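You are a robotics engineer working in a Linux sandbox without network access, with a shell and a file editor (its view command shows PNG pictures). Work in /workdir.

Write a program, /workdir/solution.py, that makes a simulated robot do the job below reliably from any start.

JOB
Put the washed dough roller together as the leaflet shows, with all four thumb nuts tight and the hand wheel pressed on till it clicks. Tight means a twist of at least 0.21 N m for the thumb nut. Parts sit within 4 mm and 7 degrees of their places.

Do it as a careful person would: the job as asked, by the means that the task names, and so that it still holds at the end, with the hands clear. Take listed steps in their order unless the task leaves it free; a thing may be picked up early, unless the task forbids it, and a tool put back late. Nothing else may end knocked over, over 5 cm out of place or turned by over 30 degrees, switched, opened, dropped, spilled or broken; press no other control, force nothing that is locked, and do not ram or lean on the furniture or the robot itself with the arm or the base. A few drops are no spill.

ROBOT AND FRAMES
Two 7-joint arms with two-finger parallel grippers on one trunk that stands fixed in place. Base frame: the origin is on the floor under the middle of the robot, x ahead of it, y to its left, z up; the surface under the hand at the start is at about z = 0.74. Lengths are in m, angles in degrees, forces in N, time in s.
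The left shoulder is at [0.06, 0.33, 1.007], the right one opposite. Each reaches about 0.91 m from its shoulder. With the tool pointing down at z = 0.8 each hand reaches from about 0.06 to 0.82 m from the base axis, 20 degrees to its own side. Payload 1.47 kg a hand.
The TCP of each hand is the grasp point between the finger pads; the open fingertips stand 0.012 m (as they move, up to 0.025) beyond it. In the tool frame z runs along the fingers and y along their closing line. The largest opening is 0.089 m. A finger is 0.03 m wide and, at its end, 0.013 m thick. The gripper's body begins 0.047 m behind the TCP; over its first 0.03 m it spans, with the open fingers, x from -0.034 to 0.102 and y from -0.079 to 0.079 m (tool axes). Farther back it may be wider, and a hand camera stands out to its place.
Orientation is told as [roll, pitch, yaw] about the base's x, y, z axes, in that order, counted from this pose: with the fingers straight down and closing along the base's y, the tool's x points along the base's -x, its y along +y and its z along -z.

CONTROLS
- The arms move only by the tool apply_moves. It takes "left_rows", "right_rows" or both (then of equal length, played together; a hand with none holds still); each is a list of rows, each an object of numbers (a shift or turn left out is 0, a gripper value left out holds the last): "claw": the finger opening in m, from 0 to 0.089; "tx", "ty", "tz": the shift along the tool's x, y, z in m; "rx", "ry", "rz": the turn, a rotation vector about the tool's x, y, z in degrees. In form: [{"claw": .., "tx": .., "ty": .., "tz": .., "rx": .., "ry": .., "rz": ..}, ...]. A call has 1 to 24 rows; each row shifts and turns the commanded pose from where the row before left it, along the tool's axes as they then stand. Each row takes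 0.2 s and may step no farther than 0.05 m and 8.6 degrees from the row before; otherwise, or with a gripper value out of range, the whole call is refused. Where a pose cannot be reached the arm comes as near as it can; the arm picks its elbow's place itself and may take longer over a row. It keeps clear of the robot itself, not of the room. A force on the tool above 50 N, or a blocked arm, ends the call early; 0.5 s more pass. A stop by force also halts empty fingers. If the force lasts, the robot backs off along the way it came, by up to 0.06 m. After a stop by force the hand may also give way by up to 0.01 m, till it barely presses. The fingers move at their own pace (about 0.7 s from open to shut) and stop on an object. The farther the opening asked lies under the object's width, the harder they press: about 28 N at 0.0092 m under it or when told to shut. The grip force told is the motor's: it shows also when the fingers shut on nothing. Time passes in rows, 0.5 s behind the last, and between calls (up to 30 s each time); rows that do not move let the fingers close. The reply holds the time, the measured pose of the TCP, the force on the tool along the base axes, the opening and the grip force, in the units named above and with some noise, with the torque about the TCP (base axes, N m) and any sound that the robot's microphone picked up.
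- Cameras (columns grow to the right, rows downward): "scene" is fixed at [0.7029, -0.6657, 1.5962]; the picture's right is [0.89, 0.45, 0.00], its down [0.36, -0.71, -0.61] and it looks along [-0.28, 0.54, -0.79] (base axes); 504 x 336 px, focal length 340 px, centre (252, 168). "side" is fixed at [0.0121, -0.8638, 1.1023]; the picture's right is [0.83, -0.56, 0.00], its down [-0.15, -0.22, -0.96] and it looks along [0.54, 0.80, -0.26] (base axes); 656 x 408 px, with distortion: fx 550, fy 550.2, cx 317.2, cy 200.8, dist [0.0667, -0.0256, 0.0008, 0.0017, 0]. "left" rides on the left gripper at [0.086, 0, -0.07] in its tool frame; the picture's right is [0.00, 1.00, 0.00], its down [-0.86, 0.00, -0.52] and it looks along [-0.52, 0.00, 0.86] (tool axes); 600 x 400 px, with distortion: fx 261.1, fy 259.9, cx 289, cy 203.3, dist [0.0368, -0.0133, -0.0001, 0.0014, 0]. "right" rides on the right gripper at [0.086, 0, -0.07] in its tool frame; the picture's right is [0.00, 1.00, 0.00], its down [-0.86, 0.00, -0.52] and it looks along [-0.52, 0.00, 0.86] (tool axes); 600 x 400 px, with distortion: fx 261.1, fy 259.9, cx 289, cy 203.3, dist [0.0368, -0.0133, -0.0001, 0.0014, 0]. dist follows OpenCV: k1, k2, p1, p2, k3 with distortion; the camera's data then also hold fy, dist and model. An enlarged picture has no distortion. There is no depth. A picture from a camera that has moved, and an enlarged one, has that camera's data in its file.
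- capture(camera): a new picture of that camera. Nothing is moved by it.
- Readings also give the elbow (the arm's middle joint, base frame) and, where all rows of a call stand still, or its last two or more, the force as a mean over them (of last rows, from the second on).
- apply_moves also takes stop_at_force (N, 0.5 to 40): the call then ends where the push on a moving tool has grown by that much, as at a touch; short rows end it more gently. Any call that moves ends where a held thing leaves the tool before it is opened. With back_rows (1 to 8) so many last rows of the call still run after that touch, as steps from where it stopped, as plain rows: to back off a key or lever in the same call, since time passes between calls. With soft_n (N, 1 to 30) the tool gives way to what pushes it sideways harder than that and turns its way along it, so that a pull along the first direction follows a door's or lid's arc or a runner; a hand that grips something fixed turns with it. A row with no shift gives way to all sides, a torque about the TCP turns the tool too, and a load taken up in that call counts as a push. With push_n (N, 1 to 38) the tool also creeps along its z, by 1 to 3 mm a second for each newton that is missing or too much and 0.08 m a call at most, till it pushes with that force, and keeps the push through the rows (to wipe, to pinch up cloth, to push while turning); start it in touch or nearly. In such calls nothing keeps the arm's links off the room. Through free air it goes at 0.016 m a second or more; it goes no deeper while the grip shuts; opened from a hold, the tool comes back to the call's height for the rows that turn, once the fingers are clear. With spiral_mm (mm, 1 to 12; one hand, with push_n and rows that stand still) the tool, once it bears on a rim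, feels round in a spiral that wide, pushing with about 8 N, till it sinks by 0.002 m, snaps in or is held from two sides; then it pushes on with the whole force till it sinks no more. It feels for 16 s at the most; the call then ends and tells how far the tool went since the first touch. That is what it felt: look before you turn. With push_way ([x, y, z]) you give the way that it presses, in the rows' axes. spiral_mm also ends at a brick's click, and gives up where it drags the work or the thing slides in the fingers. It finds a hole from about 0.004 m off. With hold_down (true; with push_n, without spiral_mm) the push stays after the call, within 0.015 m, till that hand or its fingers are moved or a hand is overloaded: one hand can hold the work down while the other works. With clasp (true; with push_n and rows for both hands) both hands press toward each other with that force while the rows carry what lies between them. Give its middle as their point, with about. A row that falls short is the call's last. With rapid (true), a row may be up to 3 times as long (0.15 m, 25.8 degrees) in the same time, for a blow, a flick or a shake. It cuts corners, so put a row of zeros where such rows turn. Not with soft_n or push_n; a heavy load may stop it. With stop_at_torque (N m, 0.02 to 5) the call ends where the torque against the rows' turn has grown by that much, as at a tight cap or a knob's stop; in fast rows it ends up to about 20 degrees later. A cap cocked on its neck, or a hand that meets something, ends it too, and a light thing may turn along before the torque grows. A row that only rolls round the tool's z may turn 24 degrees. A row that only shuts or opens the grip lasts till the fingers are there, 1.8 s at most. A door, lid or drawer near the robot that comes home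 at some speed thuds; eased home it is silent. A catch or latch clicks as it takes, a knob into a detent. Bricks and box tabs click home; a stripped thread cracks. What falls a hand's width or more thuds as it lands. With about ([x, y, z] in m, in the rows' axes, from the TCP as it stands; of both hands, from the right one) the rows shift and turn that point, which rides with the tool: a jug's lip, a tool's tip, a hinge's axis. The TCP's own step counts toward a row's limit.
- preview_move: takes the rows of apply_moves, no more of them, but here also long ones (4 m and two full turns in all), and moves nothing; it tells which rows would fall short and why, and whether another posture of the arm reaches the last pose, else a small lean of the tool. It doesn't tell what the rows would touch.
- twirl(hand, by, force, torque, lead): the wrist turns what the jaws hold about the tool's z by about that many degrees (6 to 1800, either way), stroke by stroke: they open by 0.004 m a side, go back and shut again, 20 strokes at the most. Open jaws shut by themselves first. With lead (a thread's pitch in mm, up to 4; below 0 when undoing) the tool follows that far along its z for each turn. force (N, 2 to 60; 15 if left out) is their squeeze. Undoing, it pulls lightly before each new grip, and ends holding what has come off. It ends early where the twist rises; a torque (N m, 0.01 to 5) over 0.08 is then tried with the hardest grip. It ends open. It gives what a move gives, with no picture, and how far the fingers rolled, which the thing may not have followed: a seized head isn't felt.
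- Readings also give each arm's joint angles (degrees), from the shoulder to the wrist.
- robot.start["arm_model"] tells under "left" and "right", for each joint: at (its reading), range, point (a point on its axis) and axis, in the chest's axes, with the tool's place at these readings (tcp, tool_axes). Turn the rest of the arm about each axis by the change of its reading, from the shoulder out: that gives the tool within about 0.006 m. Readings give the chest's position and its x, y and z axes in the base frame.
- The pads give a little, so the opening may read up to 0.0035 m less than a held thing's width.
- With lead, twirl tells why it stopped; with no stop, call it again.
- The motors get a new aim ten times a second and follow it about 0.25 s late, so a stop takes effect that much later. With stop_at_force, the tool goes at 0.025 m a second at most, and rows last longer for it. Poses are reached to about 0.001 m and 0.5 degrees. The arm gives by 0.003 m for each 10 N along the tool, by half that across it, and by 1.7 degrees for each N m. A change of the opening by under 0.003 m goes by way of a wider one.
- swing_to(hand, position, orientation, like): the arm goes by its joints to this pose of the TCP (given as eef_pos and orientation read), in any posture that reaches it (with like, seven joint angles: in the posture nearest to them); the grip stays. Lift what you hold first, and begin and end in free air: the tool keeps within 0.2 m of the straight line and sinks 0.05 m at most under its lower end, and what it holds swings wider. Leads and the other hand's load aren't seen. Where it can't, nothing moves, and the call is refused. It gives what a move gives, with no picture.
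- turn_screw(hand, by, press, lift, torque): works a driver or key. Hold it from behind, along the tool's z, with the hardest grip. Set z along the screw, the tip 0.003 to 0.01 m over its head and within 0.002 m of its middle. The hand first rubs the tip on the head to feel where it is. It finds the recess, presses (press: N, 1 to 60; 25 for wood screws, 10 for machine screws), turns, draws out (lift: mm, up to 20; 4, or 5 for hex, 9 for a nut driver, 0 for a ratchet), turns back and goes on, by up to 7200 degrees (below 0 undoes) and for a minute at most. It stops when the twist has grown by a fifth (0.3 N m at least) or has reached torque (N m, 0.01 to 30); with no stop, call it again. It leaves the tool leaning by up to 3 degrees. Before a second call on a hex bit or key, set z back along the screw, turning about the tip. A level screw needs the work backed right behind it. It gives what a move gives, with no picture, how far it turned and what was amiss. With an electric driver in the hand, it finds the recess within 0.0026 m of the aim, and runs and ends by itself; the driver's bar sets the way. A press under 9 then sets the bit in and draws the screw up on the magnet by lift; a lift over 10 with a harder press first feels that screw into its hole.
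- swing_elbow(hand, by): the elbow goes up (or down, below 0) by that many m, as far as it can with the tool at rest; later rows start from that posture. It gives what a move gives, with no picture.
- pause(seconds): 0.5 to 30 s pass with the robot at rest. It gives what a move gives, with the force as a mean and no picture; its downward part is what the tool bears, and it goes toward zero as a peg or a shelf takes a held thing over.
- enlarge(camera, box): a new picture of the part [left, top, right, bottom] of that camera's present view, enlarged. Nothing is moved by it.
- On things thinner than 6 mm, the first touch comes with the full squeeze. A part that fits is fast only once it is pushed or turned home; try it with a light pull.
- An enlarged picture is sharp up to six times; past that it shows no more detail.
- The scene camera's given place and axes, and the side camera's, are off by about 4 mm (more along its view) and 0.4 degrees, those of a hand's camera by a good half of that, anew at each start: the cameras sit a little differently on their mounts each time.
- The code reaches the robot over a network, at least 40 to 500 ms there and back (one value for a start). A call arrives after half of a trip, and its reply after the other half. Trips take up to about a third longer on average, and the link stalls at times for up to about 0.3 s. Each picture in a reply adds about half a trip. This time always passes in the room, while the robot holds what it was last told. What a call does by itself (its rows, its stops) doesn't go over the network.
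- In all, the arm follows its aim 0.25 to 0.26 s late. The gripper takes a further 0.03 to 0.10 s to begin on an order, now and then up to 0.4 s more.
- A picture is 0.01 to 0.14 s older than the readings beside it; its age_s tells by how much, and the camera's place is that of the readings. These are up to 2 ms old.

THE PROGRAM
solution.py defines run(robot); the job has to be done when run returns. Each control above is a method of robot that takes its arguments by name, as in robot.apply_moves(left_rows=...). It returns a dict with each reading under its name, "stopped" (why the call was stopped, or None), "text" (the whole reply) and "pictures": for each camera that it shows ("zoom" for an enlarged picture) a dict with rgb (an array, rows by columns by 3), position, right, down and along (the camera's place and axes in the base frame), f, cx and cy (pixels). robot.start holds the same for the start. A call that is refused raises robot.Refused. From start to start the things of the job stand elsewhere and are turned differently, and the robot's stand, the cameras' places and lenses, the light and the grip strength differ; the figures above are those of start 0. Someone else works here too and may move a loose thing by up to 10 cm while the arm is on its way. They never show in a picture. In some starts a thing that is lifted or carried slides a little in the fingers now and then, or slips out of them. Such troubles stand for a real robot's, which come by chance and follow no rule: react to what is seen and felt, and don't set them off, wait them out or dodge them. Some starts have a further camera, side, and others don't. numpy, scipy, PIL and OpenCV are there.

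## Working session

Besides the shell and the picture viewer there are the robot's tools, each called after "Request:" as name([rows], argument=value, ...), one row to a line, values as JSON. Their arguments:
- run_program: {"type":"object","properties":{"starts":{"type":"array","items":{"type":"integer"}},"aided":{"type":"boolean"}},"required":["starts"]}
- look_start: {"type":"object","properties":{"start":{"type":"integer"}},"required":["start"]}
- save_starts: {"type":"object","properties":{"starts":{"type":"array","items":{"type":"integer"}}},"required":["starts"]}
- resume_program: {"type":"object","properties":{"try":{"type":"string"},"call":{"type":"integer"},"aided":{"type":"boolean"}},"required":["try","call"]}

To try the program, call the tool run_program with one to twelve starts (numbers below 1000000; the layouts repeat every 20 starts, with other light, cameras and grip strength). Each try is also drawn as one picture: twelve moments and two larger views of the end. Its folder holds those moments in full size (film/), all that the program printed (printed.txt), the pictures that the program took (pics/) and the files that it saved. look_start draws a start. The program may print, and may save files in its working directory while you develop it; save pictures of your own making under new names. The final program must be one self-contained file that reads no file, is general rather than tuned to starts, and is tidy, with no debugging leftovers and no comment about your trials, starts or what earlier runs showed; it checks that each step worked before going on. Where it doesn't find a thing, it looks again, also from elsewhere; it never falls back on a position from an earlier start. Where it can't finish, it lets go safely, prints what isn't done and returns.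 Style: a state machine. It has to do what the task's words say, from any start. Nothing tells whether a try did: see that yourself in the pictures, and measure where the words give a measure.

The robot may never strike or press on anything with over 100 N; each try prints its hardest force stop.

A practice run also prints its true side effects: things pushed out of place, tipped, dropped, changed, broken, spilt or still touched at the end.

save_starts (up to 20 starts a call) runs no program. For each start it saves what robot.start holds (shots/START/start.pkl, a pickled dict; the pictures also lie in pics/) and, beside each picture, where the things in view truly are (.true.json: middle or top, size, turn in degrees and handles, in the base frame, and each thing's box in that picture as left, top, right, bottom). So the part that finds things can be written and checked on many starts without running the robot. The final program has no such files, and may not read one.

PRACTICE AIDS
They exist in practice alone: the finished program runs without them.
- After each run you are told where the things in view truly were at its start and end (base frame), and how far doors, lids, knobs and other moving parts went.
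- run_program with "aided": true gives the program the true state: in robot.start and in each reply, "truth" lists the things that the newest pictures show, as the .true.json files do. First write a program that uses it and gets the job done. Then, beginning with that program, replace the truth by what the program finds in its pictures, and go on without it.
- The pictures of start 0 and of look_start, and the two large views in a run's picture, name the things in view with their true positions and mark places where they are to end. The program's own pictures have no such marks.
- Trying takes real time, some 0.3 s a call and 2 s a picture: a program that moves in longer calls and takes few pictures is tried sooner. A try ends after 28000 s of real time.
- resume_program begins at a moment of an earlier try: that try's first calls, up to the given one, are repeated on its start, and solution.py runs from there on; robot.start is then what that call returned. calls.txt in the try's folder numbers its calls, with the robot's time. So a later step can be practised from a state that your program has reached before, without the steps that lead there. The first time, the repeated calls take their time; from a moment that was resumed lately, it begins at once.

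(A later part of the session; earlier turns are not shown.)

Request:
run_program(starts=[295,296,297,298,299,300,301,302,303,304,305,306])

```text
start 295: the program ran to its end; ended at 1834 s after 977 calls; force stops 0; side effects: none; picture: runs/038_start295/film.png
truly, at the start (base frame, m): roller base middle [0.383, 0.183, 0.821], turned -157.0 degrees; steel roller middle [0.334, 0.467, 0.769], turned 178.0 degrees; wooden roller middle [0.409, 0.475, 0.769], turned 178.0 degrees; side frame middle [0.51, -0.04, 0.81], turned -90.0 degrees; gap block middle [0.411, -0.273, 0.765], turned -10.0 degrees; top block middle [0.453, -0.176, 0.762], turned 171.0 degrees; top bar middle [0.571, 0.544, 0.761], turned 178.0 degrees; feed table middle [0.499, 0.568, 0.762], turned -106.0 degrees; side frame middle [0.51, -0.11, 0.81], turned -90.0 degrees; gap block middle [0.405, -0.059, 0.765], turned -74.0 degrees; top block middle [0.284, -0.224, 0.754], turned -96.0 degrees; top bar middle [0.566, 0.395, 0.761], turned 178.0 degrees; feed table middle [0.485, 0.391, 0.762], turned -92.0 degrees; hand wheel middle [0.511, -0.212, 0.775], turned 178.0 degrees; thumb nut middle [0.652, -0.204, 0.747], turned -48.0 degrees; thumb nut middle [0.3, -0.319, 0.747], turned -38.0 degrees
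truly, at the end (base frame, m): roller base middle [0.383, 0.183, 0.821], turned -157.0 degrees; steel roller middle [0.375, 0.179, 0.794], turned 112.0 degrees; wooden roller middle [0.385, 0.183, 0.841], turned 112.0 degrees; side frame middle [0.304, 0.15, 0.815], turned -158.0 degrees; gap block middle [0.462, 0.216, 0.818], turned 22.0 degrees; top block middle [0.304, 0.151, 0.862], turned -158.0 degrees; top bar middle [0.461, 0.215, 0.882], turned 23.0 degrees; feed table middle [0.361, 0.233, 0.817], turned -158.0 degrees; side frame middle [0.462, 0.215, 0.815], turned -158.0 degrees; gap block middle [0.304, 0.151, 0.818], turned 23.0 degrees; top block middle [0.462, 0.216, 0.862], turned -158.0 degrees; top bar middle [0.304, 0.15, 0.882], turned 23.0 degrees; feed table middle [0.403, 0.133, 0.817], turned -157.0 degrees; hand wheel middle [0.269, 0.135, 0.794], turned -67.0 degrees; thumb nut middle [0.29, 0.184, 0.894], turned -60.0 degrees; thumb nut middle [0.475, 0.182, 0.894], turned -23.0 degrees
Trouble in trying to bring it before its seat: the side frame has left the fingers
Trouble in trying to see that the part sits right: the side frame is not in its seat
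Trouble in trying to take the part: the feed table has left the fingers
Trouble in trying to bring it before its seat: the feed table has left the fingers
Trouble in trying to choose the next part and look at it closely: the thumb nut is not where it was seen
Trouble in trying to choose the next part and look at it closely: the thumb nut is not where it was seen
Trouble in trying to choose the next part and look at it closely: the thumb nut is not where it was seen
Trouble in trying to choose the next part and look at it closely: the thumb nut is not where it was seen
Trouble in trying to choose the next part and look at it closely: the thumb nut is not where it was seen
Trouble in trying to choose the next part and look at it closely: the thumb nut is not where it was seen
Trouble in trying to choose the next part and look at it closely: the thumb nut is not where it was seen
Trouble in trying to choose the next part and look at it closely: the thumb nut is not where it was seen
Trouble in trying to choose the next part and look at it closely: the thumb nut is not where it was seen
Trouble in trying to choose the next part and look at it closely: the thumb nut is not where it was seen
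Trouble in trying to choose the next part and look at it closely: the thumb nut is not where it was seen
The dough roller is put together.
sim 1834 s, real 3586 s, cpu 151 s, 977 calls, 264 MB

start 296: the program ran to its end; ended at 1337 s after 632 calls; force stops 0; side effects: none; picture: runs/038_start296/film.png
truly, at the start (base frame, m): roller base middle [0.458, 0.179, 0.821], turned 178.0 degrees; steel roller middle [0.381, 0.449, 0.769], turned 180.0 degrees; wooden roller middle [0.456, 0.46, 0.769], turned 180.0 degrees; side frame middle [0.56, -0.04, 0.81], turned -90.0 degrees; gap block middle [0.358, 0.011, 0.758], turned 60.0 degrees; top block middle [0.608, 0.024, 0.753], turned -17.0 degrees; top bar middle [0.615, 0.535, 0.761], turned -180.0 degrees; feed table middle [0.535, 0.541, 0.762], turned -90.0 degrees; side frame middle [0.56, -0.11, 0.81], turned -90.0 degrees; gap block middle [0.422, -0.304, 0.756], turned -122.0 degrees; top block middle [0.454, -0.098, 0.762], turned -138.0 degrees; top bar middle [0.615, 0.385, 0.761], turned -180.0 degrees; feed table middle [0.546, 0.337, 0.762], turned 90.0 degrees; hand wheel middle [0.56, -0.212, 0.775], turned 178.0 degrees; thumb nut middle [0.348, -0.312, 0.747], turned 98.0 degrees; thumb nut middle [0.496, -0.263, 0.756], turned 89.0 degrees
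truly, at the end (base frame, m): roller base middle [0.458, 0.179, 0.821], turned 178.0 degrees; steel roller middle [0.45, 0.18, 0.794], turned 88.0 degrees; wooden roller middle [0.458, 0.179, 0.841], turned 88.0 degrees; side frame middle [0.373, 0.182, 0.815], turned -2.0 degrees; gap block middle [0.374, 0.182, 0.818], turned -2.0 degrees; top block middle [0.373, 0.182, 0.862], turned -2.0 degrees; top bar middle [0.542, 0.176, 0.882], turned -2.0 degrees; feed table middle [0.46, 0.233, 0.817], turned 178.0 degrees; side frame middle [0.544, 0.176, 0.815], turned 178.0 degrees; gap block middle [0.544, 0.177, 0.818], turned 178.0 degrees; top block middle [0.544, 0.176, 0.862], turned 178.0 degrees; top bar middle [0.374, 0.182, 0.882], turned -2.0 degrees; feed table middle [0.457, 0.124, 0.817], turned -2.0 degrees; hand wheel middle [0.335, 0.184, 0.794], turned -92.0 degrees; thumb nut middle [0.544, 0.212, 0.894], turned 156.0 degrees; thumb nut middle [0.542, 0.14, 0.894], turned 89.0 degrees
The dough roller is put together.
sim 1337 s, real 2657 s, cpu 45 s, 632 calls, 230 MB

start 297: the program ran to its end; ended at 1125 s after 604 calls; force stops 0; side effects: none; picture: runs/038_start297/film.png
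truly, at the start (base frame, m): roller base middle [0.465, 0.037, 0.821], turned -76.0 degrees; steel roller middle [0.432, 0.358, 0.769], turned -173.0 degrees; wooden roller middle [0.505, 0.377, 0.769], turned -173.0 degrees; side frame middle [0.61, -0.14, 0.81], turned -90.0 degrees; gap block middle [0.658, -0.037, 0.756], turned -88.0 degrees; top block middle [0.477, -0.218, 0.762], turned -166.0 degrees; top bar middle [0.654, 0.471, 0.761], turned -173.0 degrees; feed table middle [0.574, 0.467, 0.762], turned -83.0 degrees; side frame middle [0.61, -0.21, 0.81], turned -90.0 degrees; gap block middle [0.606, 0.034, 0.756], turned -47.0 degrees; top block middle [0.411, -0.32, 0.762], turned -57.0 degrees; top bar middle [0.672, 0.322, 0.761], turned -173.0 degrees; feed table middle [0.593, 0.306, 0.762], turned -83.0 degrees; hand wheel middle [0.611, -0.312, 0.775], turned 178.0 degrees; thumb nut middle [0.445, -0.384, 0.749], turned -136.0 degrees; thumb nut middle [0.551, -0.406, 0.747], turned 141.0 degrees
truly, at the end (base frame, m): roller base middle [0.465, 0.037, 0.821], turned -76.0 degrees; steel roller middle [0.467, 0.028, 0.794], turned -166.0 degrees; wooden roller middle [0.465, 0.038, 0.841], turned -166.0 degrees; side frame middle [0.486, -0.044, 0.815], turned -76.0 degrees; top block middle [0.486, -0.044, 0.862], turned 104.0 degrees; top bar middle [0.485, -0.046, 0.882], turned 104.0 degrees; feed table middle [0.516, 0.05, 0.817], turned -76.0 degrees; side frame middle [0.444, 0.119, 0.815], turned -76.0 degrees; gap block middle [0.485, -0.044, 0.818], turned -76.0 degrees; top block middle [0.444, 0.12, 0.862], turned -76.0 degrees; top bar middle [0.445, 0.12, 0.882], turned -76.0 degrees; feed table middle [0.412, 0.023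, 0.817], turned -76.0 degrees; hand wheel middle [0.495, -0.083, 0.794], turned -177.0 degrees; thumb nut middle [0.45, -0.054, 0.894], turned -168.0 degrees; thumb nut middle [0.409, 0.111, 0.894], turned -163.0 degrees; thumb nut middle [0.52, -0.036, 0.894], turned -165.0 degrees
Trouble in trying to bring it before its seat: the thumb nut has left the fingers
Trouble in trying to see that the part sits right: the thumb nut is not in its seat
The dough roller is put together.
sim 1125 s, real 2400 s, cpu 52 s, 604 calls, 258 MB

start 298: the program ran to its end; ended at 1286 s after 654 calls; force stops 0; side effects: none; picture: runs/038_start298/film.png
truly, at the start (base frame, m): roller base middle [0.427, 0.085, 0.821], turned -91.0 degrees; steel roller middle [0.331, 0.4, 0.769], turned -180.0 degrees; wooden roller middle [0.406, 0.41, 0.769], turned -180.0 degrees; side frame middle [0.504, -0.089, 0.81], turned -90.0 degrees; gap block middle [0.277, 0.188, 0.756], turned 48.0 degrees; top block middle [0.31, -0.135, 0.762], turned 54.0 degrees; top bar middle [0.565, 0.485, 0.761], turned -180.0 degrees; feed table middle [0.485, 0.491, 0.762], turned -90.0 degrees; side frame middle [0.504, -0.159, 0.81], turned -90.0 degrees; gap block middle [0.299, 0.134, 0.756], turned -75.0 degrees; top block middle [0.428, -0.366, 0.753], turned 37.0 degrees; top bar middle [0.565, 0.335, 0.761], turned -180.0 degrees; feed table middle [0.566, 0.055, 0.753], turned 82.0 degrees; hand wheel middle [0.504, -0.261, 0.775], turned 177.0 degrees; thumb nut middle [0.372, -0.364, 0.747], turned -108.0 degrees; thumb nut middle [0.603, -0.061, 0.747], turned 17.0 degrees
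truly, at the end (base frame, m): roller base middle [0.427, 0.085, 0.821], turned -91.0 degrees; steel roller middle [0.427, 0.076, 0.794], turned 179.0 degrees; wooden roller middle [0.426, 0.085, 0.841], turned 0.0 degrees; side frame middle [0.428, 0.17, 0.815], turned -90.0 degrees; gap block middle [0.426, 0.0, 0.818], turned 90.0 degrees; top block middle [0.427, 0.17, 0.862], turned 90.0 degrees; top bar middle [0.426, 0.0, 0.882], turned 89.0 degrees; feed table middle [0.481, 0.085, 0.817], turned -90.0 degrees; side frame middle [0.426, -0.001, 0.815], turned -90.0 degrees; gap block middle [0.427, 0.171, 0.818], turned -90.0 degrees; top block middle [0.426, 0.0, 0.862], turned 90.0 degrees; top bar middle [0.428, 0.169, 0.882], turned 89.0 degrees; feed table middle [0.373, 0.085, 0.817], turned 89.0 degrees; hand wheel middle [0.426, -0.039, 0.794], turned 0.0 degrees; thumb nut middle [0.463, 0.169, 0.894], turned -19.0 degrees; thumb nut middle [0.39, 0.0, 0.894], turned 12.0 degrees
Trouble in trying to take the part: the gap block is no longer there
Trouble in trying to choose the next part and look at it closely: the gap block is not where it was seen
The dough roller is put together.
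sim 1286 s, real 2701 s, cpu 72 s, 654 calls, 257 MB

start 299: the program ran to its end; ended at 1061 s after 550 calls; force stops 0; side effects: none; picture: runs/038_start299/film.png
truly, at the start (base frame, m): roller base middle [0.431, 0.146, 0.821], turned 87.0 degrees; steel roller middle [0.282, 0.471, 0.769], turned 178.0 degrees; wooden roller middle [0.357, 0.478, 0.769], turned 178.0 degrees; side frame middle [0.46, -0.04, 0.81], turned -90.0 degrees; gap block middle [0.34, -0.076, 0.765], turned -24.0 degrees; top block middle [0.546, -0.25, 0.754], turned -66.0 degrees; top bar middle [0.52, 0.546, 0.761], turned 178.0 degrees; feed table middle [0.44, 0.556, 0.762], turned -92.0 degrees; side frame middle [0.46, -0.11, 0.81], turned -90.0 degrees; gap block middle [0.309, -0.018, 0.765], turned -4.0 degrees; top block middle [0.23, -0.058, 0.754], turned 52.0 degrees; top bar middle [0.513, 0.396, 0.761], turned 178.0 degrees; feed table middle [0.433, 0.394, 0.762], turned -92.0 degrees; hand wheel middle [0.46, -0.212, 0.775], turned 178.0 degrees; thumb nut middle [0.443, -0.283, 0.752], turned -110.0 degrees; thumb nut middle [0.387, -0.268, 0.756], turned 1.0 degrees
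truly, at the end (base frame, m): roller base middle [0.431, 0.146, 0.821], turned 87.0 degrees; steel roller middle [0.431, 0.136, 0.794], turned 177.0 degrees; wooden roller middle [0.43, 0.144, 0.841], turned -3.0 degrees; side frame middle [0.436, 0.231, 0.815], turned -93.0 degrees; gap block middle [0.426, 0.06, 0.818], turned -93.0 degrees; top block middle [0.427, 0.06, 0.862], turned -93.0 degrees; top bar middle [0.427, 0.061, 0.882], turned 87.0 degrees; feed table middle [0.378, 0.149, 0.817], turned -93.0 degrees; side frame middle [0.426, 0.06, 0.815], turned -93.0 degrees; gap block middle [0.436, 0.231, 0.818], turned 87.0 degrees; top block middle [0.436, 0.231, 0.862], turned 87.0 degrees; top bar middle [0.436, 0.231, 0.882], turned 87.0 degrees; feed table middle [0.485, 0.143, 0.817], turned -93.0 degrees; hand wheel middle [0.425, 0.021, 0.794], turned 177.0 degrees; thumb nut middle [0.4, 0.233, 0.894], turned -71.0 degrees; thumb nut middle [0.391, 0.063, 0.894], turned 49.0 degrees
The dough roller is put together.
sim 1061 s, real 2192 s, cpu 40 s, 550 calls, 233 MB

start 300: the program ran to its end; ended at 1583 s after 722 calls; force stops 0; side effects: none; picture: runs/038_start300/film.png
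truly, at the start (base frame, m): roller base middle [0.379, -0.058, 0.821], turned 95.0 degrees; steel roller middle [0.381, 0.249, 0.769], turned 180.0 degrees; wooden roller middle [0.456, 0.26, 0.769], turned -180.0 degrees; side frame middle [0.56, -0.24, 0.81], turned -90.0 degrees; gap block middle [0.469, -0.375, 0.765], turned -102.0 degrees; top block middle [0.732, -0.354, 0.753], turned -149.0 degrees; top bar middle [0.615, 0.335, 0.761], turned -180.0 degrees; feed table middle [0.734, 0.276, 0.753], turned 73.0 degrees; side frame middle [0.56, -0.31, 0.81], turned -90.0 degrees; gap block middle [0.518, -0.172, 0.756], turned 53.0 degrees; top block middle [0.424, -0.296, 0.762], turned 27.0 degrees; top bar middle [0.615, 0.185, 0.761], turned -180.0 degrees; feed table middle [0.537, 0.288, 0.762], turned -99.0 degrees; hand wheel middle [0.56, -0.412, 0.775], turned 178.0 degrees; thumb nut middle [0.69, -0.294, 0.747], turned -169.0 degrees; thumb nut middle [0.575, -0.117, 0.747], turned -59.0 degrees
truly, at the end (base frame, m): roller base middle [0.379, -0.058, 0.821], turned 95.0 degrees; steel roller middle [0.378, -0.049, 0.794], turned 5.0 degrees; wooden roller middle [0.379, -0.059, 0.841], turned -175.0 degrees; side frame middle [0.385, -0.143, 0.815], turned -86.0 degrees; gap block middle [0.372, 0.025, 0.818], turned -85.0 degrees; top block middle [0.371, 0.025, 0.862], turned -85.0 degrees; top bar middle [0.386, -0.142, 0.882], turned 95.0 degrees; feed table middle [0.326, -0.063, 0.817], turned 95.0 degrees; side frame middle [0.372, 0.026, 0.815], turned -85.0 degrees; gap block middle [0.385, -0.144, 0.818], turned 94.0 degrees; top block middle [0.385, -0.144, 0.862], turned 94.0 degrees; top bar middle [0.373, 0.027, 0.882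], turned -86.0 degrees; feed table middle [0.432, -0.055, 0.817], turned -86.0 degrees; hand wheel middle [0.369, 0.065, 0.794], turned 5.0 degrees; thumb nut middle [0.421, -0.14, 0.894], turned -57.0 degrees; thumb nut middle [0.35, -0.146, 0.894], turned -29.0 degrees
Trouble in trying to take the part: the top bar has left the fingers
Trouble in trying to bring it before its seat: the top bar has left the fingers
Trouble in trying to bring it before its seat: the thumb nut has left the fingers
Trouble in trying to see that the part sits right: the thumb nut is not in its seat
The dough roller is put together.
sim 1583 s, real 2929 s, cpu 57 s, 722 calls, 263 MB

start 301: the program ran to its end; ended at 1076 s after 594 calls; force stops 0; side effects: none; picture: runs/038_start301/film.png
truly, at the start (base frame, m): roller base middle [0.49, 0.089, 0.821], turned 12.0 degrees; steel roller middle [0.381, 0.4, 0.769], turned -180.0 degrees; wooden roller middle [0.456, 0.41, 0.769], turned -180.0 degrees; side frame middle [0.56, -0.09, 0.81], turned -90.0 degrees; gap block middle [0.562, -0.348, 0.756], turned -31.0 degrees; top block middle [0.324, -0.01, 0.753], turned 41.0 degrees; top bar middle [0.615, 0.485, 0.761], turned -180.0 degrees; feed table middle [0.535, 0.491, 0.762], turned -90.0 degrees; side frame middle [0.56, -0.16, 0.81], turned -90.0 degrees; gap block middle [0.474, -0.065, 0.765], turned 168.0 degrees; top block middle [0.321, -0.224, 0.753], turned -73.0 degrees; top bar middle [0.615, 0.335, 0.761], turned -180.0 degrees; feed table middle [0.492, 0.27, 0.762], turned 179.0 degrees; hand wheel middle [0.561, -0.262, 0.775], turned 178.0 degrees; thumb nut middle [0.325, -0.072, 0.747], turned 134.0 degrees; thumb nut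 middle [0.47, -0.241, 0.756], turned -93.0 degrees
truly, at the end (base frame, m): roller base middle [0.49, 0.088, 0.821], turned 12.0 degrees; steel roller middle [0.481, 0.087, 0.794], turned 102.0 degrees; wooden roller middle [0.491, 0.088, 0.841], turned 102.0 degrees; side frame middle [0.407, 0.071, 0.815], turned -168.0 degrees; gap block middle [0.574, 0.106, 0.818], turned 12.0 degrees; top block middle [0.407, 0.07, 0.862], turned 12.0 degrees; top bar middle [0.572, 0.105, 0.882], turned 12.0 degrees; feed table middle [0.48, 0.141, 0.817], turned -168.0 degrees; side frame middle [0.574, 0.106, 0.815], turned -168.0 degrees; gap block middle [0.407, 0.071, 0.818], turned -168.0 degrees; top block middle [0.574, 0.105, 0.862], turned -168.0 degrees; top bar middle [0.407, 0.071, 0.882], turned 12.0 degrees; feed table middle [0.501, 0.036, 0.817], turned -168.0 degrees; hand wheel middle [0.369, 0.064, 0.794], turned 78.0 degrees; thumb nut middle [0.414, 0.036, 0.894], turned 158.0 degrees; thumb nut middle [0.58, 0.07, 0.894], turned -92.0 degrees
The dough roller is put together.
sim 1076 s, real 2270 s, cpu 41 s, 594 calls, 226 MB

start 302: the program ran to its end; ended at 1294 s after 586 calls; force stops 0; side effects: none; picture: runs/038_start302/film.png
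truly, at the start (base frame, m): roller base middle [0.42, 0.16, 0.821], turned -90.0 degrees; steel roller middle [0.333, 0.448, 0.769], turned 180.0 degrees; wooden roller middle [0.408, 0.459, 0.769], turned 180.0 degrees; side frame middle [0.51, -0.04, 0.81], turned -90.0 degrees; gap block middle [0.295, -0.314, 0.756], turned 25.0 degrees; top block middle [0.292, 0.11, 0.753], turned 156.0 degrees; top bar middle [0.568, 0.533, 0.761], turned 180.0 degrees; feed table middle [0.511, 0.566, 0.762], turned 92.0 degrees; side frame middle [0.51, -0.11, 0.81], turned -90.0 degrees; gap block middle [0.276, -0.26, 0.756], turned 146.0 degrees; top block middle [0.424, -0.054, 0.762], turned 25.0 degrees; top bar middle [0.567, 0.383, 0.761], turned 180.0 degrees; feed table middle [0.487, 0.377, 0.762], turned -90.0 degrees; hand wheel middle [0.511, -0.212, 0.775], turned 178.0 degrees; thumb nut middle [0.437, -0.309, 0.747], turned -173.0 degrees; thumb nut middle [0.583, 0.219, 0.747], turned 101.0 degrees
truly, at the end (base frame, m): roller base middle [0.42, 0.16, 0.821], turned -90.0 degrees; steel roller middle [0.42, 0.151, 0.794], turned -180.0 degrees; wooden roller middle [0.419, 0.16, 0.841], turned 0.0 degrees; side frame middle [0.42, 0.245, 0.815], turned -90.0 degrees; gap block middle [0.419, 0.076, 0.818], turned 90.0 degrees; top block middle [0.419, 0.076, 0.862], turned 90.0 degrees; top bar middle [0.42, 0.076, 0.882], turned 90.0 degrees; feed table middle [0.367, 0.16, 0.817], turned 90.0 degrees; side frame middle [0.42, 0.075, 0.815], turned -90.0 degrees; gap block middle [0.419, 0.246, 0.818], turned -90.0 degrees; top block middle [0.419, 0.246, 0.862], turned 90.0 degrees; top bar middle [0.421, 0.245, 0.882], turned 90.0 degrees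; feed table middle [0.474, 0.16, 0.817], turned -90.0 degrees; hand wheel middle [0.42, 0.036, 0.794], turned 180.0 degrees; thumb nut middle [0.456, 0.245, 0.894], turned 144.0 degrees; thumb nut middle [0.456, 0.075, 0.894], turned 13.0 degrees
Trouble in trying to take the part: the fingers did not close on the top block as they should
The dough roller is put together.
sim 1294 s, real 2510 s, cpu 49 s, 586 calls, 249 MB

start 303: the program ran to its end; ended at 1244 s after 573 calls; force stops 0; side effects: none; picture: runs/038_start303/film.png
truly, at the start (base frame, m): roller base middle [0.473, -0.01, 0.821], turned 166.0 degrees; steel roller middle [0.381, 0.25, 0.769], turned -180.0 degrees; wooden roller middle [0.456, 0.26, 0.769], turned -180.0 degrees; side frame middle [0.56, -0.24, 0.81], turned -90.0 degrees; gap block middle [0.426, -0.218, 0.765], turned -179.0 degrees; top block middle [0.645, -0.351, 0.755], turned 24.0 degrees; top bar middle [0.615, 0.335, 0.761], turned -180.0 degrees; feed table middle [0.535, 0.341, 0.762], turned -90.0 degrees; side frame middle [0.56, -0.31, 0.81], turned -90.0 degrees; gap block middle [0.328, -0.299, 0.756], turned 126.0 degrees; top block middle [0.367, -0.145, 0.753], turned -102.0 degrees; top bar middle [0.615, 0.185, 0.761], turned -180.0 degrees; feed table middle [0.535, 0.179, 0.762], turned -90.0 degrees; hand wheel middle [0.561, -0.412, 0.775], turned 178.0 degrees; thumb nut middle [0.445, -0.449, 0.756], turned -44.0 degrees; thumb nut middle [0.556, -0.165, 0.747], turned -27.0 degrees
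truly, at the end (base frame, m): roller base middle [0.473, -0.011, 0.821], turned 166.0 degrees; steel roller middle [0.464, -0.009, 0.794], turned 76.0 degrees; wooden roller middle [0.473, -0.01, 0.841], turned -104.0 degrees; side frame middle [0.391, 0.01, 0.815], turned -14.0 degrees; gap block middle [0.392, 0.011, 0.818], turned 166.0 degrees; top block middle [0.556, -0.031, 0.862], turned 166.0 degrees; top bar middle [0.555, -0.031, 0.882], turned -14.0 degrees; feed table middle [0.486, 0.041, 0.817], turned 166.0 degrees; side frame middle [0.555, -0.031, 0.815], turned -14.0 degrees; gap block middle [0.556, -0.032, 0.818], turned 166.0 degrees; top block middle [0.391, 0.011, 0.862], turned -14.0 degrees; top bar middle [0.391, 0.009, 0.882], turned 166.0 degrees; feed table middle [0.461, -0.063, 0.817], turned 166.0 degrees; hand wheel middle [0.353, 0.02, 0.794], turned 76.0 degrees; thumb nut middle [0.564, 0.004, 0.894], turned -167.0 degrees; thumb nut middle [0.399, 0.045, 0.894], turned -65.0 degrees
Trouble in trying to choose the hand, the grip and the seat: the left hand did not get there (stopped in row 16 (left hand): the arm was blocked (forearm on something outside); the commanded pose is now the measured one)
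The dough roller is put together.
sim 1244 s, real 2499 s, cpu 49 s, 573 calls, 246 MB

start 304: the program ran to its end; ended at 1316 s after 718 calls; force stops 0; side effects: none; picture: runs/038_start304/film.png
truly, at the start (base frame, m): roller base middle [0.408, 0.004, 0.821], turned -86.0 degrees; steel roller middle [0.333, 0.282, 0.769], turned -173.0 degrees; wooden roller middle [0.406, 0.301, 0.769], turned -173.0 degrees; side frame middle [0.51, -0.19, 0.81], turned -90.0 degrees; gap block middle [0.532, -0.111, 0.754], turned 78.0 degrees; top block middle [0.426, -0.242, 0.762], turned -143.0 degrees; top bar middle [0.555, 0.394, 0.761], turned -173.0 degrees; feed table middle [0.708, 0.349, 0.753], turned 44.0 degrees; side frame middle [0.51, -0.26, 0.81], turned -90.0 degrees; gap block middle [0.521, -0.032, 0.756], turned -13.0 degrees; top block middle [0.421, -0.165, 0.762], turned 32.0 degrees; top bar middle [0.573, 0.245, 0.761], turned -173.0 degrees; feed table middle [0.494, 0.23, 0.762], turned -83.0 degrees; hand wheel middle [0.511, -0.362, 0.775], turned 178.0 degrees; thumb nut middle [0.29, 0.056, 0.747], turned 119.0 degrees; thumb nut middle [0.589, -0.392, 0.751], turned -56.0 degrees
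truly, at the end (base frame, m): roller base middle [0.407, 0.003, 0.821], turned -87.0 degrees; steel roller middle [0.408, -0.007, 0.794], turned -177.0 degrees; wooden roller middle [0.408, 0.003, 0.841], turned -177.0 degrees; side frame middle [0.412, -0.082, 0.815], turned -87.0 degrees; gap block middle [0.412, -0.081, 0.818], turned -87.0 degrees; top block middle [0.412, -0.081, 0.862], turned -87.0 degrees; top bar middle [0.412, -0.082, 0.882], turned 93.0 degrees; feed table middle [0.354, 0.0, 0.817], turned 93.0 degrees; side frame middle [0.403, 0.088, 0.815], turned -87.0 degrees; gap block middle [0.402, 0.089, 0.818], turned -87.0 degrees; top block middle [0.403, 0.088, 0.862], turned 93.0 degrees; top bar middle [0.403, 0.088, 0.882], turned -87.0 degrees; feed table middle [0.461, 0.007, 0.817], turned -87.0 degrees; hand wheel middle [0.413, -0.122, 0.794], turned 3.0 degrees; thumb nut middle [0.367, 0.086, 0.894], turned 86.0 degrees; thumb nut middle [0.448, -0.08, 0.894], turned -36.0 degrees
Trouble in trying to bring it before its seat: the gap block has left the fingers
Trouble in trying to see that the part sits right: the gap block is not in its seat
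Trouble in trying to bring it before its seat: the top block has left the fingers
Trouble in trying to see that the part sits right: the top block is not in its seat
The dough roller is put together.
sim 1316 s, real 2678 s, cpu 69 s, 718 calls, 260 MB

start 305: the program ran to its end; ended at 1375 s after 684 calls; force stops 0; side effects: none; picture: runs/038_start305/film.png
truly, at the start (base frame, m): roller base middle [0.548, 0.062, 0.821], turned 11.0 degrees; steel roller middle [0.431, 0.35, 0.769], turned -180.0 degrees; wooden roller middle [0.506, 0.36, 0.769], turned -180.0 degrees; side frame middle [0.61, -0.14, 0.81], turned -90.0 degrees; gap block middle [0.396, -0.035, 0.756], turned 92.0 degrees; top block middle [0.697, -0.248, 0.754], turned 97.0 degrees; top bar middle [0.665, 0.435, 0.761], turned -180.0 degrees; feed table middle [0.805, 0.417, 0.753], turned -56.0 degrees; side frame middle [0.61, -0.21, 0.81], turned -90.0 degrees; gap block middle [0.505, -0.394, 0.757], turned 169.0 degrees; top block middle [0.678, -0.316, 0.762], turned -49.0 degrees; top bar middle [0.665, 0.285, 0.761], turned -180.0 degrees; feed table middle [0.585, 0.279, 0.762], turned -90.0 degrees; hand wheel middle [0.611, -0.312, 0.775], turned 178.0 degrees; thumb nut middle [0.705, -0.002, 0.747], turned 6.0 degrees; thumb nut middle [0.586, -0.394, 0.747], turned 25.0 degrees
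truly, at the end (base frame, m): roller base middle [0.548, 0.062, 0.821], turned 11.0 degrees; steel roller middle [0.539, 0.059, 0.794], turned 101.0 degrees; wooden roller middle [0.55, 0.061, 0.841], turned 101.0 degrees; side frame middle [0.465, 0.046, 0.815], turned 11.0 degrees; gap block middle [0.466, 0.046, 0.818], turned 11.0 degrees; top block middle [0.466, 0.045, 0.862], turned -169.0 degrees; top bar middle [0.632, 0.078, 0.882], turned 11.0 degrees; feed table middle [0.538, 0.114, 0.817], turned -169.0 degrees; side frame middle [0.632, 0.077, 0.815], turned -169.0 degrees; gap block middle [0.632, 0.078, 0.818], turned 11.0 degrees; top block middle [0.633, 0.077, 0.862], turned -169.0 degrees; top bar middle [0.465, 0.045, 0.882], turned -169.0 degrees; feed table middle [0.558, 0.008, 0.817], turned -169.0 degrees; hand wheel middle [0.427, 0.038, 0.794], turned -61.0 degrees; thumb nut middle [0.472, 0.01, 0.894], turned -57.0 degrees; thumb nut middle [0.639, 0.043, 0.894], turned 117.0 degrees
Trouble in trying to bring it before its seat: the feed table has left the fingers
Trouble in trying to take the part: the top block is no longer there
Trouble in trying to take the part: the top bar has left the fingers
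The dough roller is put together.
sim 1374 s, real 2742 s, cpu 61 s, 684 calls, 269 MB

start 306: the program ran to its end; ended at 1230 s after 588 calls; force stops 0; side effects: none; picture: runs/038_start306/film.png
truly, at the start (base frame, m): roller base middle [0.387, 0.075, 0.821], turned 28.0 degrees; steel roller middle [0.334, 0.368, 0.769], turned -176.0 degrees; wooden roller middle [0.408, 0.384, 0.769], turned -176.0 degrees; side frame middle [0.51, -0.14, 0.81], turned -90.0 degrees; gap block middle [0.565, 0.088, 0.756], turned 43.0 degrees; top block middle [0.532, -0.391, 0.754], turned -174.0 degrees; top bar middle [0.561, 0.471, 0.761], turned -176.0 degrees; feed table middle [0.481, 0.471, 0.762], turned -86.0 degrees; side frame middle [0.51, -0.21, 0.81], turned -90.0 degrees; gap block middle [0.358, -0.184, 0.765], turned 16.0 degrees; top block middle [0.311, -0.309, 0.762], turned 158.0 degrees; top bar middle [0.573, 0.322, 0.761], turned -176.0 degrees; feed table middle [0.493, 0.309, 0.762], turned -86.0 degrees; hand wheel middle [0.511, -0.312, 0.775], turned 178.0 degrees; thumb nut middle [0.595, -0.042, 0.747], turned -27.0 degrees; thumb nut middle [0.64, -0.248, 0.747], turned 135.0 degrees
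truly, at the end (base frame, m): roller base middle [0.387, 0.075, 0.821], turned 28.0 degrees; steel roller middle [0.38, 0.071, 0.794], turned 118.0 degrees; wooden roller middle [0.388, 0.075, 0.841], turned 118.0 degrees; side frame middle [0.312, 0.036, 0.815], turned -152.0 degrees; gap block middle [0.313, 0.036, 0.818], turned 28.0 degrees; top block middle [0.463, 0.115, 0.862], turned 28.0 degrees; top bar middle [0.461, 0.115, 0.882], turned 28.0 degrees; feed table middle [0.413, 0.027, 0.817], turned -152.0 degrees; side frame middle [0.462, 0.115, 0.815], turned 28.0 degrees; gap block middle [0.463, 0.116, 0.818], turned 28.0 degrees; top block middle [0.313, 0.036, 0.862], turned -152.0 degrees; top bar middle [0.312, 0.036, 0.882], turned -152.0 degrees; feed table middle [0.362, 0.123, 0.817], turned -152.0 degrees; hand wheel middle [0.278, 0.017, 0.794], turned 117.0 degrees; thumb nut middle [0.295, 0.067, 0.894], turned -26.0 degrees; thumb nut middle [0.479, 0.084, 0.894], turned 121.0 degrees
Trouble in trying to take the part: the fingers did not close on the top block as they should
The dough roller is put together.
sim 1229 s, real 2442 s, cpu 49 s, 588 calls, 250 MB
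```

```bash
cd /workdir; grep -n -B14 -A4 "forearm on something" runs/038_start303/log.txt | sed -E "s/\{'hand.*\]\}//" | cut -c1-250 | head -40; echo; grep -l "was blocked" runs/03*/log.txt runs/02[2-9]*/log.txt
```

```text
155-  244.8   438 #119 INSERT gap block
156-  248.8   444 #120      l 8r {'stop_at_force': 5} p[391.5   8.9 920.8] o[ 0.   0.  76.2] F[ 0.1 -0.2  0. ] T[-0.02, 0.01, -0.03] w27.5 e[  8.7  27.1 129.8] 
157-  250.3   446 #121      l 3r  p[390.8   9.4 921.2] o[ 0.   0.  76.2] F[-0.1  0.1 -0.5] T[0.07, -0.02, -0.01] w27.5 e[  8.9  27.3 130. ] 
158-  256.1   458 #122      l 23r {'stop_at_force': 5} p[391.1  10.5 842.9] o[ 0.  -0.5 75.7] F[ 0.1  0.6 -0.4] T[-0.02, -0.04, -0.01] w27.5 e[  7.5  20.6 127.6] stopped in row 20 (left hand): the force on the tool changed by as much as was asked; th
159-  256.1   458 #122 RELEASE gap block
160-  257.3   460 #123      l 1r  p[391.1  10.4 843.1] o[ 0.  -0.5 75.7] F[-0.  -0.1  0.2] T[0.0, 0.01, 0.01] w36.5 e[  7.5  20.6 127.6] 
161-  260.2   463 #124      l 10r  p[392.4  10.8 953.9] o[ 0.  -0.5 75.7] F[-0.4  0.5  0.2] T[0.03, -0.05, 0.03] w36.5 e[ 10.6  30.6 130.2] 
162-  260.2   463 #124 CHECK gap block
163-  262.0   466 #125      l 4r  p[391.2  10.8 989.6] o[ 0.  -0.5 75.7] F[-0.2 -0.1  0.6] T[-0.03, 0.0, 0.0] w36.5 e[ 12.   33.2 130.1] 
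164-  264.1   469 #126      l 6r  p[ 368.5   93.5 1029.2] o[ 0.   0.3 55.9] F[-0.3  0.3 -0.1] T[-0.01, 0.01, 0.02] w36.5 e[ 14.2  45.5 126.3] 
165-  267.2   474 #128      l 8r  p[ 449.8   71.3 1028.3] o[-0.2  0.  96. ] F[-0.2 -0.1  0.1] T[-0.01, 0.0, -0.02] w36.5 e[ 12.3  34.4 130.1] 
166-  267.2   476 #129   fit check gap block v[31, 32] sup 0.68 n 208 d[ 0.5  1.1 -0. ] r[ 0.2  0.  -0.2] 
167-  267.2   476 #129   fit check gap block v[31, 32] sup 0.69 n 209 d[ 0.6  1.2 -0. ] r[ 0.3 -0.  -0.2] 
168-  267.2   476 #129 CHOOSE gap block
169:  271.1   480 #130      l 17r  p[ 362.2  224.4 1051. ] o[ -0.2   0.4 126.4] F[-0.3 -0.4 -0.2] T[0.0, -0.02, -0.02] w36.5 e[  4.1  50.7 124.6] the left forearm leant on something, up to 24 N stops so far: 1 stopped in row 8 (left hand): the arm wa
170:  272.4   483 #131      l 12r  p[ 355.7  235.1 1053.9] o[ -0.3   0.4 130.7] F[ 0.9 -0.5  0.3] T[-0.03, 0.03, -0.03] w36.5 e[  3.2  51.2 124. ] the left forearm leant on something, up to 35 N stops so far: 2 stopped in row 2 (left hand): the arm w
171-  276.9   488 #132      l 18r  p[ 282.8 -226.2  973.5] o[ 0.1  0.  73.2] F[-0.1 -0.6 -0.2] T[-0.03, -0.03, -0.02] w36.5 e[  7.5  14.7 124.2] the left forearm leant on something, up to 14 N stops so far: 2 
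172-  279.9   494 #134      l 8r  p[ 423.4 -194.6  955.5] o[  0.1   0.  113.2] F[ 0.1 -0.3 -0.1] T[-0.02, -0.02, -0.03] w36.5 e[ 12.8  11.4 120. ] stops so far: 2 
173-  279.9   496 #135   orient gap block v[33, 34] sup 0.67/0.62 n 304 d[-1.1 -0.1 -8.5] z[-0.  0. 10.]  0.3s
174-  279.9   496 #135 PLAN gap block
175:  285.5   502 #136      l 24r  p[ 313.4  180.6 1028.8] o[ -0.3   0.5 156. ] F[-0.3 -0.1 -1. ] T[0.02, -0.05, -0.01] w36.5 e[  5.3  51.9 123.5] the left forearm leant on something, up to 32 N stops so far: 3 stopped in row 16 (left hand): the arm 
176:  285.5   502 #136 TROUBLE plan Trouble('the left hand did not get there (stopped in row 16 (left hand): the arm was blocked (forearm on something outside); the commanded pose is now the measured one)')
177-  285.5   502 #136 RECOVER gap block
178-  286.9   504 #137      l 3r  p[ 314.2  180.5 1039.7] o[ -0.2   0.5 156. ] F[-0.2 -0.1  0.4] T[0.0, -0.04, -0.04] w36.5 e[  6.   51.7 123.6] the left forearm leant on something, up to 7 N stops so far: 3 
179-  286.9   504 #137 SURVEY gap block
180-  290.4   507 #138      l 13r  p[ 608.1  281.3 1046.1] o[-0.1 -7.7 80.1] F[0.3 0.2 0.1] T[-0.03, -0.01, -0.03] w36.5 e[ 23.2  44.5 121.8] stops so far: 3 

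runs/038_start303/log.txt
```

```bash
cd /workdir; grep -v " 0r " runs/038_start295/log.txt | grep -E "TROUBLE|scene|orient thumb|fit check thumb.* sup 0.[4-9]" | sed -E "s/\('(side|steel|wooden|gap|top|feed)[^)]*\),? ?//g" | cut -c1-220 | tail -56
```

```text
   33.5    93 #20   scene [('base', [383, 183, 746]), ('hand wheel', [510, -201, 775]), ('thumb nut', [653, -203, 747]), ('thumb nut', [376, 39, 747]), ('thumb nut', [300, -315, 747]), ('thumb nut', [358, -309, 747]), ] 
  116.2   233 #59 TROUBLE carry Dropped('the side frame has left the fingers')
  127.7   258 #70 TROUBLE check Trouble('the side frame is not in its seat')
  162.3   338 #91   scene [('base', [383, 183, 746]), ('hand wheel', [512, -199, 775]), ('thumb nut', [376, 39, 747]), ('thumb nut', [653, -195, 747]), ('thumb nut', [302, -315, 747]), ('thumb nut', [360, -311, 747]), ] 
  330.8   633 #175   orient thumb nut v[46, 47] sup 0.35/0.25 n 175 d[-6.6 -5.   6.3] z[-8.1  0.5  5.8]  0.5s
  426.2   804 #231 TROUBLE pick Dropped('the feed table has left the fingers')
  464.9   886 #255   scene [('base', [383, 183, 746]), ('hand wheel', [514, -199, 775]), ('thumb nut', [655, -201, 747]), ('thumb nut', [376, 39, 747]), ('thumb nut', [302, -315, 747]), ('thumb nut', [460, -169, 756]), ]
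  504.1   937 #269 TROUBLE carry Dropped('the feed table has left the fingers')
  530.2   994 #286   scene [('base', [383, 183, 746]), ('hand wheel', [514, -197, 775]), ('thumb nut', [655, -201, 747]), ('thumb nut', [376, 39, 747]), ('thumb nut', [306, -311, 747]), ('thumb nut', [460, -171, 756]), ]
  634.8  1154 #340   orient thumb nut v[89, 90] sup 0.48/0.22 n 111 d[ 0.3 -4.   5.6] z[-1.9  9.8 -0.6]  0.4s
  861.1  1582 #482   orient thumb nut v[116, 117] sup 0.62/0.55 n 169 d[-2.2 -1.  -0.1] z[-0.1 -0.  10. ]  0.2s
  962.6  1868 #523   fit check thumb nut v[120, 121] sup 0.63 n 163 d[0.3 0.3 0.5] r[ 0.1  0.1 -0. ] 
  962.6  1868 #523   fit check thumb nut v[120, 121] sup 0.63 n 162 d[0.3 0.4 0.5] r[ 0.8  0.3 -0.2] 
  969.7  1880 #528   orient thumb nut v[122, 123] sup 0.01/0.00 n 146 d[-9.5  6.1  8.6] z[-1.6 -9.8 -1.4]  0.4s
  969.7  1880 #528 TROUBLE choose Trouble('the thumb nut is not where it was seen')
 1008.6  1940 #551   scene [('base', [381, 186, 746]), ('hand wheel', [512, -200, 775]), ('thumb nut', [653, -196, 747]), ('thumb nut', [302, -316, 747]), ('thumb nut', [678, -26, 747])] front 0.2505
 1016.1  1952 #556   orient thumb nut v[133, 134] sup 0.23/0.13 n 181 d[-5.  -2.2 10.4] z[-1.2  9.9 -0.7]  0.4s
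 1016.1  1952 #556 TROUBLE choose Trouble('the thumb nut is not where it was seen')
 1052.8  2013 #576   scene [('base', [383, 183, 746]), ('hand wheel', [514, -199, 775]), ('thumb nut', [655, -201, 747]), ('thumb nut', [302, -315, 747]), ('thumb nut', [260, 231, 747])] front 0.2505
 1060.7  2024 #581   orient thumb nut v[144, 145] sup 0.25/0.02 n 178 d[ 1.5 -3.4  3.3] z[-5.  -8.   3.3]  0.4s
 1060.7  2024 #581 TROUBLE choose Trouble('the thumb nut is not where it was seen')
 1088.4  2068 #597   scene [('base', [383, 183, 746]), ('hand wheel', [514, -197, 775]), ('thumb nut', [655, -201, 747]), ('thumb nut', [306, -311, 747]), ('thumb nut', [647, -363, 747])] front 0.2505
 1092.7  2075 #601   orient thumb nut v[153, 154] sup 0.63/0.59 n 166 d[-2.6 -3.1  0.1] z[-0.2 -0.2 10. ]  0.2s
 1196.4  2343 #641   fit check thumb nut v[157, 158] sup 0.54 n 165 d[0.2 0.1 0.4] r[ 0.2  0.2 -0. ] 
 1196.4  2343 #641   fit check thumb nut v[157, 158] sup 0.55 n 164 d[0.2 0.1 0.5] r[ 0.8  0.7 -0. ] 
 1202.5  2354 #646   orient thumb nut v[159, 160] sup 0.59/0.53 n 165 d[-6.4 -7.6  0.3] z[ 0.1 -0.1 10. ]  0.2s
 1316.1  2659 #689   fit check thumb nut v[163, 164] sup 0.57 n 165 d[0.  0.3 0. ] r[-0.2  0.1 -0. ] 
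 1316.1  2659 #689   fit check thumb nut v[163, 164] sup 0.57 n 165 d[-0.   0.3  0.1] r[-0.6  0.7 -0.2] 
 1321.5  2668 #694   orient thumb nut v[165, 166] sup 0.11/0.03 n 166 d[-4.2 -9.9  4.3] z[-8.9 -1.2 -4.4]  0.4s
 1321.5  2668 #694 TROUBLE choose Trouble('the thumb nut is not where it was seen')
 1358.7  2723 #717   scene [('base', [381, 186, 746]), ('hand wheel', [512, -198, 775]), ('thumb nut', [328, -352, 798])] front 0.2505
 1365.8  2734 #722   orient thumb nut v[176, 177] sup 0.18/0.04 n 168 d[ 1.8 -1.6 -4. ] z[1.5 9.9 0.6]  0.5s
 1365.8  2734 #722 TROUBLE choose Trouble('the thumb nut is not where it was seen')
 1398.8  2788 #742   scene [('base', [383, 183, 746]), ('hand wheel', [514, -199, 775]), ('thumb nut', [260, 123, 747])] front 0.2505
 1406.7  2800 #747   orient thumb nut v[187, 188] sup 0.25/0.01 n 180 d[-1.   1.6  0.4] z[-9.7 -1.4  2. ]  0.4s
 1406.7  2800 #747 TROUBLE choose Trouble('the thumb nut is not where it was seen')
 1434.5  2844 #763   scene [('base', [383, 183, 746]), ('hand wheel', [512, -197, 775]), ('thumb nut', [412, 283, 747])] front 0.2505
 1442.4  2856 #768   orient thumb nut v[196, 197] sup 0.26/0.07 n 169 d[-3.7  1.9  1.8] z[-8.7  1.1  4.7]  0.4s
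 1442.4  2856 #768 TROUBLE choose Trouble('the thumb nut is not where it was seen')
 1476.1  2907 #788   scene [('base', [381, 186, 746]), ('hand wheel', [512, -198, 775]), ('thumb nut', [534, -358, 798])] front 0.2505
 1483.2  2918 #792   orient thumb nut v[207, 208] sup 0.19/0.07 n 185 d[ 4.3  5.1 -1.9] z[ 0.1 10.   0. ]  0.4s
 1483.2  2918 #792 TROUBLE choose Trouble('the thumb nut is not where it was seen')
 1517.6  2972 #812   scene [('base', [383, 183, 746]), ('hand wheel', [514, -199, 775]), ('thumb nut', [554, -487, 798])] front 0.2505
 1524.7  2982 #817   orient thumb nut v[218, 219] sup 0.31/0.03 n 163 d[-9.8 -2.3 -6.7] z[-8.3  5.6  0.3]  0.4s
 1524.7  2982 #817 TROUBLE choose Trouble('the thumb nut is not where it was seen')
 1550.8  3021 #833   scene [('base', [383, 183, 746]), ('hand wheel', [514, -197, 775]), ('thumb nut', [786, -369, 747])] front 0.2505
 1560.8  3034 #838   orient thumb nut v[227, 228] sup 0.16/0.03 n 163 d[ 2.8 -8.6  1.2] z[ 1.7 -9.6  2.1]  0.4s
 1560.8  3034 #838 TROUBLE choose Trouble('the thumb nut is not where it was seen')
 1595.7  3089 #859   scene [('base', [383, 182, 746]), ('hand wheel', [512, -198, 775]), ('thumb nut', [770, 366, 902])] front 0.2505
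 1602.4  3100 #863   orient thumb nut v[238, 239] sup 0.26/0.11 n 174 d[ 12.  -11.3   1.5] z[ 0.1 -9.9  1.2]  0.4s
 1602.4  3100 #863 TROUBLE choose Trouble('the thumb nut is not where it was seen')
 1638.2  3155 #885   scene [('base', [383, 183, 746]), ('hand wheel', [514, -199, 775]), ('thumb nut', [360, -311, 747])] front 0.2505
 1644.4  3164 #889   orient thumb nut v[250, 251] sup 0.57/0.51 n 168 d[-5.5 -8.3  0. ] z[-0.1 -0.4 10. ]  0.4s
 1763.2  3442 #937   fit check thumb nut v[254, 255] sup 0.58 n 165 d[0.1 0.2 0.1] r[ 0.  -0.1 -0. ] 
 1763.2  3442 #937   fit check thumb nut v[254, 255] sup 0.58 n 166 d[ 0.2  0.3 -0. ] r[ 0.4 -0.8 -0.1] 
```

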